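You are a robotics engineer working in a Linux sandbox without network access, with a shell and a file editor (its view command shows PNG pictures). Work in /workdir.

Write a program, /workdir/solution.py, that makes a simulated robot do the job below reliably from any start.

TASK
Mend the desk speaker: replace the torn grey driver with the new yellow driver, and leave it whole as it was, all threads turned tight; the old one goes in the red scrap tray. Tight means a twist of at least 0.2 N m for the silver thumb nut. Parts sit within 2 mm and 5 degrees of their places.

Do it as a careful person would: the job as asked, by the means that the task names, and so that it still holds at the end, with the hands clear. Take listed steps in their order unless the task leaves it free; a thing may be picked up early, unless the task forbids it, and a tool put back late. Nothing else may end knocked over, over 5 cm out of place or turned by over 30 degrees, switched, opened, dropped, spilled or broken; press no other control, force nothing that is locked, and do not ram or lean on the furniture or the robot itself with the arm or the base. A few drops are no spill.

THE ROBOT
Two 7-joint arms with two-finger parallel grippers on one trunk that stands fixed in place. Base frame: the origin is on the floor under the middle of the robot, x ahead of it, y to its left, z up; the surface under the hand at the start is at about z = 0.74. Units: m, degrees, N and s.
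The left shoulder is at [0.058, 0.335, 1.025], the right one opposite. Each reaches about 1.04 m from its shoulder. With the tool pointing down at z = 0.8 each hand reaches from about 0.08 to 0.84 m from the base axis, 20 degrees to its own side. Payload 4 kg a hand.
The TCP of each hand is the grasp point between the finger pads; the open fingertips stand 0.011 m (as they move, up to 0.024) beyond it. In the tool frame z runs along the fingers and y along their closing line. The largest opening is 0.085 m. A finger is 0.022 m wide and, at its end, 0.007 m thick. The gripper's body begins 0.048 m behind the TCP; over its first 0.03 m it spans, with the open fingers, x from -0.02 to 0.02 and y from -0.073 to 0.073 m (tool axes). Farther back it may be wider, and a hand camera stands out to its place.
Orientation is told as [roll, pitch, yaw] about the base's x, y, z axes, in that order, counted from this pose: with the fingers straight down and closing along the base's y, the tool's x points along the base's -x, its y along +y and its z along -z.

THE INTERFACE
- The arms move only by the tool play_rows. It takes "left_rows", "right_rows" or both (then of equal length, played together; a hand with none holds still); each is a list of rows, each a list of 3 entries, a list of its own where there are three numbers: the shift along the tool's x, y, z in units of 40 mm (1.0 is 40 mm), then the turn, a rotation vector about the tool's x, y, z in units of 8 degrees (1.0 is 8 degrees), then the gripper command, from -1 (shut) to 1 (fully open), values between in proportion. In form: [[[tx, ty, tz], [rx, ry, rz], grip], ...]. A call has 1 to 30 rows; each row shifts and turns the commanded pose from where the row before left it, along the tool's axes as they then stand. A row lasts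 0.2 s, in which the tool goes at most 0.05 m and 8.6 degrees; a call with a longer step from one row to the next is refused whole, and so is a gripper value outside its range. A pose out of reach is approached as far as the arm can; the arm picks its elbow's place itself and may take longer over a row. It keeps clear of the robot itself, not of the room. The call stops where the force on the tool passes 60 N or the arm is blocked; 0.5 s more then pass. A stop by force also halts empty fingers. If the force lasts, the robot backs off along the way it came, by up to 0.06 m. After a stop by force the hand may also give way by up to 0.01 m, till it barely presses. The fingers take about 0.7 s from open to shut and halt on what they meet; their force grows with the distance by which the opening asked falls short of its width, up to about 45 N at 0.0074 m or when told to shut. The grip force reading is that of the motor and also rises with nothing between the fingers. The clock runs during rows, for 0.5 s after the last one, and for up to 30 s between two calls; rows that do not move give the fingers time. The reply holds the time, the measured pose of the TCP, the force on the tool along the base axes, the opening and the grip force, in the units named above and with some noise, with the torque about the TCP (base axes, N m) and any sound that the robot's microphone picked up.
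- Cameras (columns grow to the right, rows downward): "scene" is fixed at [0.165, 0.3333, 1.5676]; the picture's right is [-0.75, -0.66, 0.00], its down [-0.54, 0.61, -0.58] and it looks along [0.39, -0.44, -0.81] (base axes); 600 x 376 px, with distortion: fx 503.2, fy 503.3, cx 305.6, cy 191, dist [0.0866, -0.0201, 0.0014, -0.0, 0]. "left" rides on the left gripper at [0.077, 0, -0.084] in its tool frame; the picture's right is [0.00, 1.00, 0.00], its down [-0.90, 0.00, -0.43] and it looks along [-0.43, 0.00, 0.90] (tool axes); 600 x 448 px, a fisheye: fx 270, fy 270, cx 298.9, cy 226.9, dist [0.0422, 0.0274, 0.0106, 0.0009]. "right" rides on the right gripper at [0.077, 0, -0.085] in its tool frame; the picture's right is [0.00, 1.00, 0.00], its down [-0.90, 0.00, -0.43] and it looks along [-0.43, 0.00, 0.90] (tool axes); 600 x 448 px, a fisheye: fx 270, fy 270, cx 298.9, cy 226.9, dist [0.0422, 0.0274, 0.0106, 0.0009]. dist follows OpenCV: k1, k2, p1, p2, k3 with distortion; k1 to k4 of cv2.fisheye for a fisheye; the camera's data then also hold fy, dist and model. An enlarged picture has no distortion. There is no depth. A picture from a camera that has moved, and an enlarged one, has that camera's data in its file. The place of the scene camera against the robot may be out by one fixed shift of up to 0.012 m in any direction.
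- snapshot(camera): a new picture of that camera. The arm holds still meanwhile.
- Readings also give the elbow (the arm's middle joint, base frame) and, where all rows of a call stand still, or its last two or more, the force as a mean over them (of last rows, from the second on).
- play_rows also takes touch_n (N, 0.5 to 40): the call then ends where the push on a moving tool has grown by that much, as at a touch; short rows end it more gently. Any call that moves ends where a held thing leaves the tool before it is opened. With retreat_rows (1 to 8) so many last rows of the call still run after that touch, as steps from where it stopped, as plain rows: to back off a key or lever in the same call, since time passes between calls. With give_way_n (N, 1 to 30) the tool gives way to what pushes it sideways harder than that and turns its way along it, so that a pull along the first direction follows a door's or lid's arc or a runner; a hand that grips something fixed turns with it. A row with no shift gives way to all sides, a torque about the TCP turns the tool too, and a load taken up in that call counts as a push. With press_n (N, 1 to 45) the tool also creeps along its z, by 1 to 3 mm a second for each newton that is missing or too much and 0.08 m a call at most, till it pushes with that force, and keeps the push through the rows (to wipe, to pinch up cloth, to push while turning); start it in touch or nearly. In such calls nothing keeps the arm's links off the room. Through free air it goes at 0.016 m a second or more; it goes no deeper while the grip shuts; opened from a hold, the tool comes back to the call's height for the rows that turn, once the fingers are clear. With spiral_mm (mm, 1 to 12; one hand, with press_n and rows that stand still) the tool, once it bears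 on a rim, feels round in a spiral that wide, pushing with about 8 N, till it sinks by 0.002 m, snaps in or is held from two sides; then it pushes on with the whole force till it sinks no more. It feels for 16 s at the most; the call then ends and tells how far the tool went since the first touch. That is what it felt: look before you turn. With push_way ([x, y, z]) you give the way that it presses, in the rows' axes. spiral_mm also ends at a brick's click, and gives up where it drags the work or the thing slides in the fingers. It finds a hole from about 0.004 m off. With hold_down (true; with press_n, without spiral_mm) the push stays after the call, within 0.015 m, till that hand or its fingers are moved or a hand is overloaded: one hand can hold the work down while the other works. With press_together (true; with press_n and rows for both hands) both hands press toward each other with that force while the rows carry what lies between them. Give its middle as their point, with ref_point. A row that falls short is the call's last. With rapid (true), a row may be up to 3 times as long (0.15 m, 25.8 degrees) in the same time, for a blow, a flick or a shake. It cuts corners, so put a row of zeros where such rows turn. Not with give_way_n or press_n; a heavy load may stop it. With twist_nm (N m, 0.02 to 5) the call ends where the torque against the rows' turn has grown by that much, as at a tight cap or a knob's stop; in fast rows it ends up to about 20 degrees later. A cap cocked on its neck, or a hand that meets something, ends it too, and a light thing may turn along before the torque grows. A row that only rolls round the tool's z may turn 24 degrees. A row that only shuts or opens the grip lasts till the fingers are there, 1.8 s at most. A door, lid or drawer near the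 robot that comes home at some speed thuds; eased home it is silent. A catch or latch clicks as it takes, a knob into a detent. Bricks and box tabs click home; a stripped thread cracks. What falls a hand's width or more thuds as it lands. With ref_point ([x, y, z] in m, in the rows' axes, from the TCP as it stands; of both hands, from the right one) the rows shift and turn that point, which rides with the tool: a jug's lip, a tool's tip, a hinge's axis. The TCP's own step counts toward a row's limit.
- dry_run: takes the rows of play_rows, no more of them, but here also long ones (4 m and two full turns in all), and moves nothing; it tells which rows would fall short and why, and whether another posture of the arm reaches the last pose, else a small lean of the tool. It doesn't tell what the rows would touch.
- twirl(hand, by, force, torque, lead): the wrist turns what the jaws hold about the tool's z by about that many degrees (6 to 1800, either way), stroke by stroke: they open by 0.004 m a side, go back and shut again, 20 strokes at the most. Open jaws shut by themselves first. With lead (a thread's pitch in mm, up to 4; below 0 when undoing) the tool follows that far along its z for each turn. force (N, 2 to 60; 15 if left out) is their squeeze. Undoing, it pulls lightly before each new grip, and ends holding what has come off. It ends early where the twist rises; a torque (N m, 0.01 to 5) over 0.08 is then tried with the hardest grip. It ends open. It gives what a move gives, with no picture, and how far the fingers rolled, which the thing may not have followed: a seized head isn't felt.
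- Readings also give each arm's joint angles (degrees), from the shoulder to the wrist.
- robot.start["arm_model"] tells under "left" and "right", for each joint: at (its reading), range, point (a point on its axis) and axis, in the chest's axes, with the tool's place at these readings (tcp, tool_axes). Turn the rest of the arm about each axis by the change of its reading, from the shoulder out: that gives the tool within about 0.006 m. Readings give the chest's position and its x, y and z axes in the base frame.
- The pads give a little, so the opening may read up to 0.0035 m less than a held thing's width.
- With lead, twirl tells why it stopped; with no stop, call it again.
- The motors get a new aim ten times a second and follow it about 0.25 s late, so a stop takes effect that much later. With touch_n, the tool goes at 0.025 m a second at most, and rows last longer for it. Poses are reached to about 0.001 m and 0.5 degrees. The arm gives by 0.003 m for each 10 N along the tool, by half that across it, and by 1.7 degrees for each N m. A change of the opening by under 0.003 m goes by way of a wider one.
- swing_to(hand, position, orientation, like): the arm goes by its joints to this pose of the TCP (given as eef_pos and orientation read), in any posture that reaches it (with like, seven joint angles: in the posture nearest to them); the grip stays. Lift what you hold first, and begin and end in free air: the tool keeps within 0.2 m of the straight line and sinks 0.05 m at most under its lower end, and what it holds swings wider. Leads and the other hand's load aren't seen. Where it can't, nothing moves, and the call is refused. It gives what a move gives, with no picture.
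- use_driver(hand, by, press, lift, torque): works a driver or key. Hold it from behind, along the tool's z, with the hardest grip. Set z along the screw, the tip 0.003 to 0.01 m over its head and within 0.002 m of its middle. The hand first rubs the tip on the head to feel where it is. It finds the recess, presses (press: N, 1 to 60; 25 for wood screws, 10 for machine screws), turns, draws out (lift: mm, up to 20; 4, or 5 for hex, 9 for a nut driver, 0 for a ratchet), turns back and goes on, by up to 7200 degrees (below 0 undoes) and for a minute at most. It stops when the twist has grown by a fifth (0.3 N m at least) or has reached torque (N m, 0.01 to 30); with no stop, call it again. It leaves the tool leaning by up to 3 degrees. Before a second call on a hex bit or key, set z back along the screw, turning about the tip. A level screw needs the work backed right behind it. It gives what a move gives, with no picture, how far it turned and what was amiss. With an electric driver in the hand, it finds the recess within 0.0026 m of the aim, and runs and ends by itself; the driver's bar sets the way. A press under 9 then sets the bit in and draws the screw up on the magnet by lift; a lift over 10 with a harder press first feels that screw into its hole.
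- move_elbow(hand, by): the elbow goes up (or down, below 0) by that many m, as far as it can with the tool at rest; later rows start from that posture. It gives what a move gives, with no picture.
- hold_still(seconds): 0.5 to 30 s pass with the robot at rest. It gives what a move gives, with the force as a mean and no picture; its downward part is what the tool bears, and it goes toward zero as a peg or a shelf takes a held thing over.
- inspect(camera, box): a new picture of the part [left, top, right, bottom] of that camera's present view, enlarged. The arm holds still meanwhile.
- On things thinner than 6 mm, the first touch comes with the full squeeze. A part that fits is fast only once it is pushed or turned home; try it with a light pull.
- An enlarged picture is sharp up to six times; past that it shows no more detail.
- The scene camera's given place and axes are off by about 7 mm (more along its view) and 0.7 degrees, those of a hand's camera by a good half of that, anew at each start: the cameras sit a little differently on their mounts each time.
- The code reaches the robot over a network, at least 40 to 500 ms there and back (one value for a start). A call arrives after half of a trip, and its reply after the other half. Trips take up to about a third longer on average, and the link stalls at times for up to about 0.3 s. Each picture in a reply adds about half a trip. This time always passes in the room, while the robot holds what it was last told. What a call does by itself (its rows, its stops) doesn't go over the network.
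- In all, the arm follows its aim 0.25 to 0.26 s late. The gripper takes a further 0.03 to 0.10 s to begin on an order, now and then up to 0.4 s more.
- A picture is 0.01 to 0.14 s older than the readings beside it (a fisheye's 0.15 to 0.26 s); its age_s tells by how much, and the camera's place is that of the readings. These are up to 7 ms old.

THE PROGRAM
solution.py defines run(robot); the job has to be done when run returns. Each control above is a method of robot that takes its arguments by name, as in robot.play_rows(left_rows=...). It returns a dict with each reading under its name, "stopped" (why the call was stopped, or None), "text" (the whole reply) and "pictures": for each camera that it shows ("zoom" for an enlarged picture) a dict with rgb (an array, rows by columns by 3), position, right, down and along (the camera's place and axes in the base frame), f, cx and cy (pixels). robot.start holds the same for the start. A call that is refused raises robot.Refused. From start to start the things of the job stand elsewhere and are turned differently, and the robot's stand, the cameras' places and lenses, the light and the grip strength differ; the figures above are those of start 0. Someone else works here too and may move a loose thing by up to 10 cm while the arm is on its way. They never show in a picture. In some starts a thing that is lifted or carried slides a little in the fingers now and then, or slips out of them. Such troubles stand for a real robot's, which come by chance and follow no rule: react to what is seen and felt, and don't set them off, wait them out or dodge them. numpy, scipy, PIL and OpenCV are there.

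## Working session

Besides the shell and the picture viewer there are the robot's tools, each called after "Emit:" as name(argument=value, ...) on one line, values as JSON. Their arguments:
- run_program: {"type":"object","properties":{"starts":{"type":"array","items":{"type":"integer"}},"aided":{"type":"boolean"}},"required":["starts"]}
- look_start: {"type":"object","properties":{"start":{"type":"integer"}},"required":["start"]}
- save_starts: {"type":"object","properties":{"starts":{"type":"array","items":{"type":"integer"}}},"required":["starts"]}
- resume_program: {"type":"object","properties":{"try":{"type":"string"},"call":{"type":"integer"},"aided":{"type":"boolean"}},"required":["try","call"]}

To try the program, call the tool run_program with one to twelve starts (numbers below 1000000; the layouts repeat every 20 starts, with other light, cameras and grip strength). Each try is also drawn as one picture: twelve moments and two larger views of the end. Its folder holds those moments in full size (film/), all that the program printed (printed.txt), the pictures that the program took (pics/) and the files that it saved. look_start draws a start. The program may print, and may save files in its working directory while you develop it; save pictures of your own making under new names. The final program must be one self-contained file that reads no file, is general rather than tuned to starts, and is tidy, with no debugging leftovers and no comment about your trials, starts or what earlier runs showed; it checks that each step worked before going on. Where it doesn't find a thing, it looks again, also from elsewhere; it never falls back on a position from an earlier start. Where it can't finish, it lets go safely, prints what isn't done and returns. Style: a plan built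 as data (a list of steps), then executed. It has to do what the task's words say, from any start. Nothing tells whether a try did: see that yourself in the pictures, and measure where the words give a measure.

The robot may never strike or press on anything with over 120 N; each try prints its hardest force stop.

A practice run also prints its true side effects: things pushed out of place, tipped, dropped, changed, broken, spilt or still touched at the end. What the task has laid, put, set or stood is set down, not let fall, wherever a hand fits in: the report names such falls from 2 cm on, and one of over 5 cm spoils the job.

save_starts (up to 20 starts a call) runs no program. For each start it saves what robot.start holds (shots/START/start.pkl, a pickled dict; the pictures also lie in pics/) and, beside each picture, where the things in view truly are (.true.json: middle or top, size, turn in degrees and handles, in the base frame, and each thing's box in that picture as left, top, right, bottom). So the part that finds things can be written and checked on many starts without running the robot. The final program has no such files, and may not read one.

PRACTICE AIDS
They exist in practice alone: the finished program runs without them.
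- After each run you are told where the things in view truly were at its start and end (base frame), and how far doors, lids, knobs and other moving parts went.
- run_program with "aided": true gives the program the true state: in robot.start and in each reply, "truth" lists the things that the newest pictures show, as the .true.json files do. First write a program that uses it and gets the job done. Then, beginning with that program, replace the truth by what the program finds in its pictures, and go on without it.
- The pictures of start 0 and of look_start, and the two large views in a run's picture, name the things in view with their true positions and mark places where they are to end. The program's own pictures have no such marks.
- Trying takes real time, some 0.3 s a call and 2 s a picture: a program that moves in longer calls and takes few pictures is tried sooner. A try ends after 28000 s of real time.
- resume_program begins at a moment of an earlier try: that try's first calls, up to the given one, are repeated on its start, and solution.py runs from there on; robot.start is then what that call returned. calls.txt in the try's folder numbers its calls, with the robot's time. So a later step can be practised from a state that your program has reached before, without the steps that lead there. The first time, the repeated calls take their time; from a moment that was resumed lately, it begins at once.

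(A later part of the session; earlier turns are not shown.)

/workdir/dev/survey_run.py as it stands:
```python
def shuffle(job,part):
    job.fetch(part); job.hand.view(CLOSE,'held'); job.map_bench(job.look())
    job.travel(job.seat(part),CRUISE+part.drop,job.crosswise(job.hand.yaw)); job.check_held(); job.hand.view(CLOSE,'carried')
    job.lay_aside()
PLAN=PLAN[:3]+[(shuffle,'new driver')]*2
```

Emit:
run_program(starts=[7], aided=true)

```text
start 7: the program crashed; ended at 10 s after 3 calls; force stops 0; side effects: none; picture: runs/018_start7/film.png
truly, at the start (base frame, m): wooden speaker cabinet middle [0.409, -0.09, 0.796], turned -100.0 degrees; new yellow driver middle [0.48, -0.182, 0.758], turned -77.0 degrees; black clamp plate middle [0.413, -0.066, 0.82], turned -100.0 degrees; silver grille middle [0.413, -0.066, 0.826], turned -100.0 degrees; red rubber washer middle [0.422, -0.02, 0.835], turned -100.0 degrees; red rubber washer middle [0.405, -0.113, 0.835], turned -100.0 degrees; silver thumb nut middle [0.422, -0.02, 0.847], turned -100.0 degrees; silver thumb nut middle [0.405, -0.113, 0.847], turned -100.0 degrees; torn grey driver middle [0.413, -0.066, 0.8], turned -100.0 degrees; scrap top [0.431, 0.127, 0.744], turned 103.0 degrees; red scrap tray middle [0.431, 0.127, 0.755], turned 103.0 degrees; desk speaker leaflet middle [0.686, -0.084, 0.873], turned -101.0 degrees
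truly, at the end (base frame, m): wooden speaker cabinet middle [0.409, -0.09, 0.796], turned -100.0 degrees; new yellow driver middle [0.48, -0.182, 0.758], turned -77.0 degrees; black clamp plate middle [0.413, -0.066, 0.82], turned -100.0 degrees; silver grille middle [0.413, -0.066, 0.826], turned -100.0 degrees; red rubber washer middle [0.405, -0.113, 0.835], turned -100.0 degrees; silver thumb nut middle [0.422, -0.02, 0.847], turned -100.0 degrees; silver thumb nut middle [0.405, -0.113, 0.847], turned -100.0 degrees; torn grey driver middle [0.413, -0.066, 0.8], turned -100.0 degrees; scrap top [0.431, 0.127, 0.744], turned 103.0 degrees; desk speaker leaflet middle [0.686, -0.084, 0.873], turned -101.0 degrees; red silicone pad middle [0.375, 0.455, 0.744], turned 0.0 degrees; red scrap tray middle [0.431, 0.127, 0.755], turned 103.0 degrees; black thumb nut middle [0.332, 0.589, 0.747], turned -90.0 degrees; yellow buffer middle [0.392, 0.6, 0.746], turned -90.0 degrees; press plate middle [0.545, 0.465, 0.757], turned -90.0 degrees; black thumb nut middle [0.332, 0.651, 0.747], turned -90.0 degrees
Traceback (most recent call last):
  File "solution.py", line 1008, in run
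    if not perform(job, *step):
           ~~~~~~~^^^^^^^^^^^^
  File "solution.py", line 1073, in perform
    _STEP[0]=describe(*step); log('==',_STEP[0],'sim %.0f real %.0f'%(_SIM[0],_time.time()-_T0)); ok=_perform(job,*step)
                                                                                                     ~~~~~~~~^^^^^^^^^^^
  File "solution.py", line 998, in perform
    action(job, *([job.parts[name]] if name else []), *details)
    ~~~~~~^^^^^^^^^^^^^^^^^^^^^^^^^^^^^^^^^^^^^^^^^^^^^^^^^^^^^
  File "solution.py", line 802, in survey
    (self.cabinet, self.tray, self.parts["new driver"].pose), views = self.find(
                                                                      ~~~~~~~~~^
  File "solution.py", line 601, in find
    views.append(self.look())
                 ~~~~~~~~~^^
  File "solution.py", line 576, in look
    view = self.hand.view(box)
  File "solution.py", line 1045, in _view2
    v=_view(s,box); tag='%03d_%s'%(_N[0],tag or _who()); v.name=tag; v.truth=_TRUTH[0]; j=_JOB[0]
  File "solution.py", line 295, in view
    return View(self.reply["pictures"]["zoom" if box else self.side], self.position, self.tool, self.gap)
                                                                      ^^^^^^^^^^^^^
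  File "solution.py", line 216, in position
    return np.array(self.read("eef_pos"))
                    ~~~~~~~~~^^^^^^^^^^^
  File "solution.py", line 212, in read
    return self.reply[f"{self.side}_{name}"]
           ~~~~~~~~~~^^^^^^^^^^^^^^^^^^^^^^^
KeyError: 'right_eef_pos'
```

```bash
cd /workdir && cat build.sh && wc -l src/* dev/hook.py dev/survey_run.py solution.py && cat src/a_core.py src/b_hand.py
```

```text
#!/bin/sh
# usage: build.sh [extra files]; with no files the plain program is built
cd /workdir && cat src/[a-e]_*.py "$@" > solution.py && python3 -m py_compile solution.py && wc -l solution.py
   187 src/a_core.py
   108 src/b_hand.py
    93 src/c_find.py
    93 src/d_bench.py
   531 src/e_job.py
    63 dev/hook.py
     5 dev/survey_run.py
  1080 solution.py
  2160 total
"""Mend the desk speaker: take it apart, swap the driver and screw it together again."""
from dataclasses import dataclass

import cv2
import numpy as np
from scipy.ndimage import binary_closing, binary_opening, distance_transform_edt, grey_opening
from scipy.spatial.transform import Rotation

TABLE = 0.74
SHOULDER = np.array([0.058, -0.335])
TOOL_DOWN = np.diag([-1.0, 1.0, -1.0])


class Trouble(Exception):
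    """A step hasn't worked out."""


# ---------------------------------------------------------------- geometry
# A pose is x, y, z of the middle of a thing's underside, then its roll, pitch and yaw.

def turned(yaw, pitch=0.0, roll=0.0):
    return Rotation.from_euler("xyz", [roll, pitch, yaw], degrees=True).as_matrix()


def heading(degrees):
    return np.array([np.cos(np.radians(degrees)), np.sin(np.radians(degrees))])


def nearest(angle, to, period=360.0):
    """The angle, shifted by whole periods to lie closest to another."""
    return to + (angle - to + period / 2) % period - period / 2


def bearing(xy):
    """Direction of a place as seen from the right shoulder."""
    return np.degrees(np.arctan2(xy[1] - SHOULDER[1], xy[0] - SHOULDER[0]))


def apart(a, b):
    return np.hypot(a[0] - b[0], a[1] - b[1])


def placed(points, pose):
    """Points of a thing in the base frame."""
    return points @ turned(pose[5], pose[4], pose[3]).T + pose[:3]


def fingertip(gap):
    """How far the fingertips stand beyond the TCP at an opening."""
    return np.interp(gap, [0, 0.024, 0.04, 0.058, 0.07, 0.085], [0.024, 0.0238, 0.0224, 0.0194, 0.0162, 0.0109])


# ---------------------------------------------------------------- outlines

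def circle(radius, top, bottom=None, centre=(0, 0), hole=False, count=48):
    """Outline points as rows of x, y, normal x, normal y, top height, bottom height."""
    normal = heading(np.arange(count) * 360 / count).T
    heights = np.tile([top, top if bottom is None else bottom], (count, 1))
    return np.hstack([normal * radius + centre, -normal if hole else normal, heights])


def oblong(length, width, corner, top, bottom, count=24):
    rows = []
    for sign in (1, -1):
        for t in np.linspace(-1, 1, count):
            rows.append([sign * length / 2, t * (width / 2 - corner), sign, 0, top, bottom])
            rows.append([t * (length / 2 - corner), sign * width / 2, 0, sign, top, bottom])
    return np.array(rows)


# ---------------------------------------------------------------- pictures

class View:
    """A picture of the hand camera, with the hand as it then stood.

    A mount is the error of the camera's given place: a shift and three turns in its own axes.
    """

    def __init__(self, picture, tcp, tool, gap):
        self.data, self.tcp, self.tool, self.gap = picture, tcp, tool, gap
        self.rgb = cv2.GaussianBlur(picture["rgb"].astype(np.float32), (0, 0), 0.8)
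        self.hidden = np.zeros(self.rgb.shape[:2], np.uint8)
        self.position = np.array(picture["position"])
        self.axes = Rotation.from_matrix(np.column_stack([picture[k] for k in ("right", "down", "along")])).as_matrix()

    def eye(self, mount):
        return self.position + self.axes @ mount[:3]

    def project(self, points, mount):
        d = self.data
        local = (points - self.eye(mount)) @ (self.axes @ turned(mount[5], mount[4], mount[3]))
        if d.get("model") == "fisheye":
            radius = np.maximum(np.hypot(local[..., 0], local[..., 1]), 1e-9)
            angle = np.arctan2(radius, local[..., 2])
            scale = angle * np.polyval([*d["dist"][::-1], 1], angle ** 2) / radius
        else:
            scale = 1 / np.maximum(local[..., 2], 1e-3)
        return local[..., :2] * scale[..., None] * [d["f"], d.get("fy", d["f"])] + [d["cx"], d["cy"]]

    def hide(self, size, pose, mount):
        """Leave out what lies behind a box from now on."""
        steps = np.linspace(-0.5, 0.5, 5)
        box = np.stack(np.meshgrid(steps, steps, [0, 1]), -1).reshape(-1, 3) * size
        pixels = np.clip(self.project(placed(box, pose), mount), -3000, 3000)
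        cv2.fillConvexPoly(self.hidden, cv2.convexHull(pixels.astype(np.int32)), 1)

    def shows(self, points, mount):
        """Which points lie in the picture and are neither hidden nor behind the hand."""
        pixels = self.project(points, mount)
        inside = np.clip(pixels, 4, np.array(self.rgb.shape[1::-1]) - 5)
        seen = (inside == pixels).all(-1) & (self.hidden[inside[..., 1].astype(int), inside[..., 0].astype(int)] == 0)
        if self.data.get("model") == "fisheye":
            seen &= np.linalg.norm(pixels - [self.data["cx"], self.data["cy"]], axis=-1) < 0.95 * self.data["f"]
        eye = (self.eye(mount) - self.tcp) @ self.tool
        ray = (points - self.tcp) @ self.tool - eye
        for face in (0.013, 0.0, -0.013):
            share = (face - eye[0]) / np.minimum(ray[..., 0], -1e-9)
            side = abs(eye[1] + share * ray[..., 1]) - self.gap / 2
            back = fingertip(self.gap) - eye[2] - share * ray[..., 2]
            finger = (back > -0.002) & (side > -0.002) & (side < 0.011 + np.maximum(0.25 * back, 1.6 * back - 0.03))
            seen &= ~((share < 1) & (finger | (back > fingertip(self.gap) + 0.042)))
        return seen

    def sample(self, pixels):
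        pixels = pixels.astype(np.float32)
        return cv2.remap(self.rgb, pixels[..., 0], pixels[..., 1], cv2.INTER_LINEAR, borderMode=cv2.BORDER_REPLICATE)


def find_edges(view, outline, pose, mount, reach):
    """For each outline point in view, the strongest colour step across the silhouette within reach."""
    flat = np.zeros(len(outline))
    normal = np.column_stack([outline[:, 2:4], flat])
    points = outline[:, [0, 1, 4]]
    eye = (view.eye(mount) - pose[:3]) @ turned(pose[5], pose[4], pose[3])
    points[:, 2] = np.where(((eye - points) * normal).sum(1) > 0, outline[:, 5], outline[:, 4])
    keep = ~np.isnan(points[:, 2])
    points, normal = points[keep], normal[keep]
    keep = view.shows(placed(points, pose), mount)
    points, normal = points[keep], normal[keep]
    if len(points) < 4:
        return None
    pixels = view.project(placed(points, pose), mount)
    tangent = view.project(placed(points + 1e-4 * np.cross([0, 0, 1], normal), pose), mount) - pixels
    across = tangent[:, ::-1] * [1, -1] / np.linalg.norm(tangent, axis=1, keepdims=True)
    scale = np.median(np.linalg.norm(tangent, axis=1)) / 1e-4
    half = int(np.ceil(2 * reach * scale)) + 3
    steps = np.arange(-half, half + 1) * 0.5
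    profile = view.sample(pixels[:, None] + steps[None, :, None] * across[:, None])
    contrast = np.linalg.norm(profile[:, 4:] - profile[:, :-4], axis=2)
    steps = steps[2:-2]
    best = np.clip((contrast * (1 - 0.3 * (steps / steps[-1]) ** 2)).argmax(1), 1, len(steps) - 2)
    before, peak, after = (contrast[np.arange(len(best)), best + k] for k in (-1, 0, 1))
    shift = steps[best] + 0.25 * np.clip((before - after) / np.minimum(before - 2 * peak + after, -1e-6), -2, 2)
    sharp = (peak > 5) & (peak > 0.98 * np.maximum(before, after))
    return points, pixels + shift[:, None] * across, across, sharp, scale


def fit(views, outline, pose, spread, mount, mount_spread=(0,) * 6, reaches=(0.004, 0.002, 0.001)):
    """Lay an outline on the edges in the views.

    The spreads say how far each number of the pose and of the camera's mount may be off.
    Gives the pose, the mount and the share of the outline that lies on an edge.
    """
    prior = np.array([*pose, *mount], float)
    sigma = np.array([*spread, *mount_spread], float)
    state, free, share = prior.copy(), np.flatnonzero(sigma), 0.0
    for reach in reaches:
        found = [(view, find_edges(view, outline, state[:6], state[6:], reach)) for view in views]
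        found = [(view, *edges) for view, edges in found if edges]
        if not found:
            return prior[:6], prior[6:], 0.0

        def misfit(s):
            return np.concatenate([((view.project(placed(points, s[:6]), s[6:]) - pixels) * across).sum(1)
                                   for view, points, pixels, across, _, _ in found])

        sharp = np.concatenate([edges[4] for edges in found])
        width = max(0.35 * reach * np.mean([edges[5] for edges in found]), 0.6)
        miss = misfit(state)
        slope = np.column_stack([(misfit(state + np.eye(12)[k] * sigma[k] * 1e-3) - miss) * 1e3 for k in free])
        offset, step = (state - prior)[free] / sigma[free], np.zeros(len(free))
        for softness in (2, 1.5, 1, 1, 1, 1):
            weight = sharp / (1 + ((miss + slope @ step) / (width * softness)) ** 2) / (2 * width) ** 2
            step = -np.linalg.solve(slope.T * weight @ slope + np.eye(len(free)), slope.T * weight @ miss + offset)
        state[free] += step * sigma[free]
        share = np.mean(sharp & (abs(misfit(state)) < 1.2))
    return state[:6], state[6:], share


# ---------------------------------------------------------------- the hand

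def attitude(xy, yaw, lean):
    """The tool's axes at a yaw, leaning away from the shoulder."""
    return turned(bearing(xy), -lean) @ turned(yaw - bearing(xy)) @ TOOL_DOWN


def lean_for(xy, z):
    """The lean that brings a far place within reach."""
    beyond = apart(xy, SHOULDER) - np.sqrt(0.72 ** 2 - (z - 0.705) ** 2)
    return np.degrees(np.arcsin(np.clip(beyond / 0.32, 0, 0.6)))


class Hand:
    """Turns poses into rows, and keeps track of where the arm was last told to be."""

    def __init__(self, robot, side, reply):
        self.robot, self.side, self.reply = robot, side, reply
        self.aim, self.axes, self.opening = self.position, self.tool, self.gap
        self.yaw, self.lean = self.measured_yaw(), 0.0

    def read(self, name):
        return self.reply[f"{self.side}_{name}"]

    @property
    def position(self):
        return np.array(self.read("eef_pos"))

    @property
    def tool(self):
        return turned(*self.read("orientation")[::-1]) @ TOOL_DOWN

    @property
    def gap(self):
        return self.read("finger_gap")

    def measured_yaw(self):
        """The yaw with its whole turns, which the last wrist joint tells."""
        expected = bearing(self.position) - 170 + 1.15 * self.read("joint angles")[6]
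        return nearest(self.read("orientation")[2], expected)

    def row(self, aim, axes):
        shift = self.axes.T @ (aim - self.aim) / 0.04
        turn = Rotation.from_matrix(self.axes.T @ axes).as_rotvec(degrees=True) / 8
        self.aim, self.axes = aim, axes
        return [shift.tolist(), turn.tolist(), float(np.clip(self.opening / 0.0425 - 1, -1, 1))]

    def wait(self, count=1, opening=None):
        """Rows that stand still; the first one may work the fingers."""
        if opening is not None:
            self.opening = opening
        return [[[0, 0, 0], [0, 0, 0], self.row(self.aim, self.axes)[2]]] * count

    def line(self, xy=None, z=None, yaw=None, lean=None, step=0.045):
        """Rows along a straight line; what is left out stays as it is."""
        start = np.array([*self.aim, self.yaw, self.lean])
        wanted = [*(self.aim[:2] if xy is None else xy[:2]), z, yaw, lean]
        end = np.array([old if new is None else new for old, new in zip(start, wanted)])
        askew = Rotation.from_matrix(self.axes @ attitude(start, *start[3:]).T).as_rotvec()
        turn = np.hypot(*(end - start)[3:]) + np.degrees(np.linalg.norm(askew)) + max(start[4], end[4]) / 2
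        count = int(np.ceil(max(np.linalg.norm(end[:3] - start[:3]) / step, turn / 8, 1)))
        self.yaw, self.lean = end[3:]
        return [self.row(point[:3], Rotation.from_rotvec(askew * left).as_matrix() @ attitude(point, *point[3:]))
                for point, left in zip(np.linspace(start, end, count + 1)[1:], np.linspace(1, 0, count + 1)[1:])]

    def roll(self, yaw, rise=0.0, step=23.5):
        """Rows that only turn the tool about its own axis and follow a thread along it."""
        count = int(np.ceil(max(abs(yaw - self.yaw) / step, 1)))
        spin = Rotation.from_euler("z", (self.yaw - yaw) / count, degrees=True).as_matrix()
        self.yaw = yaw
        return [self.row(self.aim - self.axes[:, 2] * rise / count, self.axes @ spin) for _ in range(count)]

    def play(self, rows, trust=0.3, **options):
        """Play the rows. Gives the reason why they didn't run to their end, or None."""
        for first in range(0, len(rows), 30):
            self.reply = self.robot.play_rows(**{f"{self.side}_rows": rows[first:first + 30]}, **options)
            if self.reply["stopped"]:
                break
        stop = self.reply["stopped"]
        askew = Rotation.from_matrix(self.tool @ self.axes.T).magnitude() > np.radians(5)
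        if not stop and (askew or np.linalg.norm(self.position - self.aim) > 0.012):
            stop = "the arm fell short"
        self.follow(1.0 if stop else trust)
        return stop

    def move(self, rows, **options):
        """Play rows that have to run to their end."""
        stop = self.play(rows, **options)
        if stop:
            raise Trouble(stop)

    def follow(self, trust):
        """Draw the tracked aim toward the measured pose."""
        error = Rotation.from_matrix(self.tool @ self.axes.T).as_rotvec()
        self.aim = self.aim + trust * (self.position - self.aim)
        self.axes = Rotation.from_rotvec(trust * error).as_matrix() @ self.axes
        if trust == 1.0:
            self.yaw = self.measured_yaw()

    def view(self, box=None):
        """A picture from the hand: the whole fisheye, or an enlarged part of it."""
        if box is None:
            self.reply = self.robot.snapshot(camera=self.side)
        else:
            self.reply = self.robot.inspect(camera=self.side, box=list(box))
        return View(self.reply["pictures"]["zoom" if box else self.side], self.position, self.tool, self.gap)
```

```bash
cd /workdir && cat src/c_find.py src/d_bench.py
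```

```text
# ---------------------------------------------------------------- finding things

@dataclass(frozen=True, eq=False)
class Kind:
    """What a thing looks like from above, and how the fingers take it."""
    name: str
    size: tuple          # length, width, height
    symmetry: int        # degrees after which it looks the same; 0 if it is round
    outline: np.ndarray  # its edges
    marks: tuple         # colours, each with the points where it shows
    grip: float = 0.0    # height of the fingertips over its underside


def ring(radius, centre=(0, 0)):
    return circle(radius, 0, centre=centre, count=12)[:, :2]


def frame(length, width):
    return oblong(length, width, 0.012, 0, 0, count=6)[:, :2]


def stud_holes(radius, top, bottom):
    return np.vstack([circle(radius, top, bottom, (x, 0), True, 16) for x in (-0.047, 0.047)])


TWEETER = (0.071, 0.012)
CABINET = Kind("cabinet", (0.2, 0.11, 0.0705), 360,
               np.vstack([oblong(0.2004, 0.1104, 0.01, 0.0705, np.nan), circle(0.017, 0.071, centre=TWEETER)]),
               (("pale", frame(0.186, 0.096)), ("not pale", frame(0.214, 0.124)),
                ("dark", ring(0.01, TWEETER)), ("pale", ring(0.024, TWEETER))))
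TRAY = Kind("scrap tray", (0.12, 0.12, 0.03), 90, oblong(0.12, 0.12, 0.015, 0.03, 0),
            (("red", frame(0.104, 0.104)), ("not red", frame(0.14, 0.14))))
NEW_DRIVER = Kind("new driver", (0.056, 0.056, 0.036), 0, circle(0.0192, 0.033),
                  (("yellow", ring(0.015)), ("not yellow", ring(0.023)), ("dark", ring(0.025)), ("some mat", ring(0.055))),
                  0.0308)
OLD_DRIVER = Kind("old driver", (0.056, 0.056, 0.036), 0, np.vstack([circle(0.0195, 0.033), circle(0.028, 0.036, np.nan)]),
                  (("grey", ring(0.015)), ("dark", ring(0.025)), ("not dark", ring(0.04))), 0.0308)
PLATE = Kind("clamp plate", (0.122, 0.06, 0.004), 180,
             np.vstack([oblong(0.1224, 0.0604, 0.015, 0.004, 0, 12), circle(0.024, 0.004, 0, hole=True),
                        stud_holes(0.0036, 0.004, 0)]),
             (("dark", frame(0.112, 0.052)), ("not dark", frame(0.135, 0.073)), ("not dark", ring(0.017))), -0.0003)
GRILLE = Kind("grille", (0.122, 0.057, 0.009), 180,
              np.vstack([oblong(0.1224, 0.0573, 0.015, 0.009, 0.009, 12), circle(0.0243, 0.009, count=24),
                         stud_holes(0.0035, 0.009, 0.009)]),
              (("grey", frame(0.112, 0.05)), ("not grey", frame(0.136, 0.072)), ("some pale", frame(0.1, 0.05))), 0.002)
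WASHER = Kind("washer", (0.02, 0.02, 0.009), 0, circle(0.01, 0.009),
              (("red", ring(0.007)), ("not red", ring(0.014)), ("not red", ring(0.02))), 0.0015)
NUT = Kind("thumb nut", (0.026, 0.026, 0.014), 0, np.vstack([circle(0.013, 0.014), circle(0.0033, 0.014, count=16)]),
           (("grey", ring(0.006)), ("grey", ring(0.0105)), ("not grey", ring(0.017)), ("mat", ring(0.03))), 0.002)


def chart(view, mount, points):
    """The colours that a view shows at these points, and which of them it shows at all."""
    def tints(rgb):
        log = np.log(rgb + 3)
        return log[..., 0] - log[..., 1], log[..., 2] - log[..., 1], rgb[..., 0]

    red, blue, light = tints(view.rgb[::4, ::4])
    blueish = (blue - red > 0.3) & (blue > 0.1)
    mat_blue, mat_light = (np.median((blue - red)[blueish]), np.median(light[blueish])) if blueish.any() else (0.55, 65)
    red, blue, light = tints(view.sample(view.project(points, mount)))
    mat = blue - red > 0.45 * mat_blue
    grey = ~mat & (abs(red) < 0.3) & (blue > -0.4)
    pale = grey & (light > min(1.7 * mat_light, 170))
    return {"seen": view.shows(points, mount), "mat": mat, "bare": blue - red > 0.62 * mat_blue,
            "wood": abs(red - blue + mat_blue - 1.12) < 0.22, "grey": grey, "pale": pale, "dark": grey & ~pale,
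            "red": red > 0.65, "yellow": (blue < -0.75) & (red < 0.65)}


def search(view, mount, kind, around, reach, floor=TABLE):
    """Poses near a place at which a view shows the marks of a kind of thing, the best first, with their scores."""
    cell = np.clip(kind.size[0] / 40, 0.001, 0.003)
    margin = int(max(np.linalg.norm(points, axis=1).max() for _, points in kind.marks) / cell) + 1
    half = int(reach / cell)
    steps = np.arange(-half - margin, half + margin + 1) * cell
    grid = np.dstack(np.broadcast_arrays(around[0] + steps[:, None], around[1] + steps, floor + kind.size[2]))
    colours = chart(view, mount, grid)
    layers = [np.where(colours["seen"], 2 * (colours[name.split()[-1]] ^ name.startswith("not")), 1).astype(np.uint8)
              for name, _ in kind.marks]
    yaws, side = np.arange(0, kind.symmetry or 1, 5), 2 * half + 1
    scores = np.ones((len(yaws), side, side), np.float32)
    for score, yaw in zip(scores, yaws):
        for layer, (name, points) in zip(layers, kind.marks):
            corners = np.round(points @ turned(yaw)[:2, :2].T / cell).astype(int) + margin
            hits = sum(layer[i:i + side, j:j + side] for i, j in corners) * np.float32(0.5 / len(points))
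            score *= np.minimum(3 * hits, 1) if name.startswith("some") else hits
    best, found = cv2.GaussianBlur(scores.max(0), (0, 0), 1), []
    while best.max() > 0.3 and len(found) < 4:
        i, j = np.unravel_index(best.argmax(), best.shape)
        pose = [*grid[i + margin, j + margin, :2], floor, 0, 0, yaws[scores[:, i, j].argmax()]]
        found.append((np.array(pose, float), scores[:, i, j].max()))
        cv2.circle(best, (int(j), int(i)), int(0.8 * kind.size[1] / cell), 0, -1)
    return found


# ---------------------------------------------------------------- room on the bench

FREE_YAWS = (-335, -190)  # counted from the bearing; they keep the wrist off its stops and the elbow inboard
SLACK = 0.013             # the open fingers stand this much wider than the thing they take


def hand_discs(width):
    """Discs that bound the open hand: height over the fingertips, x and y in the tool's axes, radius."""
    half = (width + SLACK) / 2
    side = [(0.002, 0, half, 0.012), (0.03, 0, half + 0.018, 0.016), (0.055, 0, 0.055, 0.022)]
    return side + [(h, x, -y, r) for h, x, y, r in side] + [(0.085, 0.08, 0, 0.03), (0.085, 0, 0, 0.05), (0.17, 0, 0, 0.075)]


class Bench:
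    """A map of the table top, made from the pictures."""
    CELL = 0.005

    def __init__(self):
        xs, ys = np.arange(0.05, 1.0, self.CELL), np.arange(-0.9, 0.55, self.CELL)
        self.points = np.dstack(np.broadcast_arrays(xs[:, None], ys, TABLE))
        self.mat, self.bare, self.ever_bare = np.zeros((3, len(xs), len(ys)), bool)

    def update(self, view, mount):
        """Note where a view shows the bare mat, or the bare wood beside it."""
        colours = chart(view, mount, self.points)
        seen = colours["seen"] & (np.linalg.norm(self.points - view.position, axis=-1) < 0.62)
        mat = binary_opening(colours["bare"], np.ones((3, 3)))
        self.mat |= mat & seen
        beside = np.cumsum(self.mat.sum(0) > 20) < 4
        bare = binary_closing(mat | (colours["wood"] & beside), np.ones((1, 4)))
        self.bare[seen] = bare[seen]
        self.ever_bare |= bare & seen

    def footprint(self, pose, length, width):
        local = abs((self.points - pose[:3]) @ turned(pose[5]))
        return (local[..., 0] < length / 2) & (local[..., 1] < width / 2)

    def heights(self, boxes):
        """How tall things stand, given the known ones as poses and sizes.

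        What has never shown as bare is taken to be tall, and to lean back as a standing leaflet does.
        """
        known, ground = np.zeros(self.bare.shape), self.ever_bare.copy()
        for pose, (length, width, height) in boxes:
            known = np.maximum(known, height * self.footprint(pose, length, width))
            ground |= self.footprint(pose, length + 0.03, width + 0.03)
        rows = np.arange(len(ground))[:, None]
        last = np.maximum.accumulate(np.where(ground, rows, -1), axis=0)
        slope = np.where(last < 0, 0, np.minimum(2.75 * self.CELL * (rows - last), 0.27))
        return np.maximum(known, grey_opening(slope, (1, 4)))

    def clearance(self, heights, discs, tip, places, yaws):
        """The least distance of the discs from anything as tall as they are, by yaw and place."""
        rooms = {rise: distance_transform_edt(heights <= max(tip + rise, 0)) * self.CELL for rise, *_ in discs}
        least = np.inf
        for rise, x, y, radius in discs:
            centres = places + (y * heading(yaws + 90) - x * heading(yaws)).T[:, None]
            cells = np.round((centres - self.points[0, 0, :2]) / self.CELL).astype(int)
            cells = np.clip(cells, 0, np.array(heights.shape) - 1)
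            least = np.minimum(least, rooms[rise][cells[..., 0], cells[..., 1]] - radius)
        return least

    def best_yaw(self, boxes, kind, pose, yaws, wish):
        """Of these yaws, the one that leaves the hand room at a thing and lies closest to a wish."""
        heights = self.heights([*boxes, (pose, (*kind.size[:2], 0))])
        room = self.clearance(heights, hand_discs(kind.size[1]), pose[2] + kind.grip - TABLE, pose[None, :2], yaws)
        return yaws[np.argmax(np.minimum(room[:, 0], 0.02) - 2e-5 * abs(yaws - wish))]

    def plots(self, boxes, kinds, near, wish):
        """A place of bare mat for each of these kinds of thing, as a pose with the hand's yaw; None if there is none."""
        heights = np.maximum(self.heights(boxes), np.where(self.ever_bare, 0.02, 0.001) * ~self.bare)
        places = self.points[::2, ::2, :2][(self.bare & self.mat)[::2, ::2]]
        reach = np.linalg.norm(places - SHOULDER, axis=1)
        places = places[(reach > 0.28) & (reach < 0.68) & (places[:, 1] < 0.17)]
        yaws = np.arange(-390.0, -120.0, 10)
        relative = yaws[:, None] - bearing(places.T)
        cost = np.linalg.norm(places - near[:2], axis=1) + 3e-4 * abs(yaws - wish)[:, None]
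        cost[(relative < FREE_YAWS[0]) | (relative > FREE_YAWS[1])] = np.inf
        found = []
        for length, width, _ in (kind.size for kind in kinds):
            body = [(0, x * (length - width) / 2, 0, width / 2 + 0.004) for x in (-1, 0, 1)]
            room = self.clearance(heights, hand_discs(width) + body, 0, places, yaws)
            on_mat = self.clearance(1.0 * ~self.mat, body, 0, places, yaws)
            total = np.where(room > 0.003, cost - 12 * np.minimum(room, 0.024) - 5 * np.minimum(on_mat, 0.01), np.inf)
            if not np.isfinite(total).any():
                found.append(None)
                continue
            turn, place = np.unravel_index(total.argmin(), total.shape)
            found.append(np.array([*places[place], TABLE, 0, 0, yaws[turn]]))
            heights = np.maximum(heights, 0.02 * self.footprint(found[-1], length + 0.01, width + 2 * SLACK))
        return found
```

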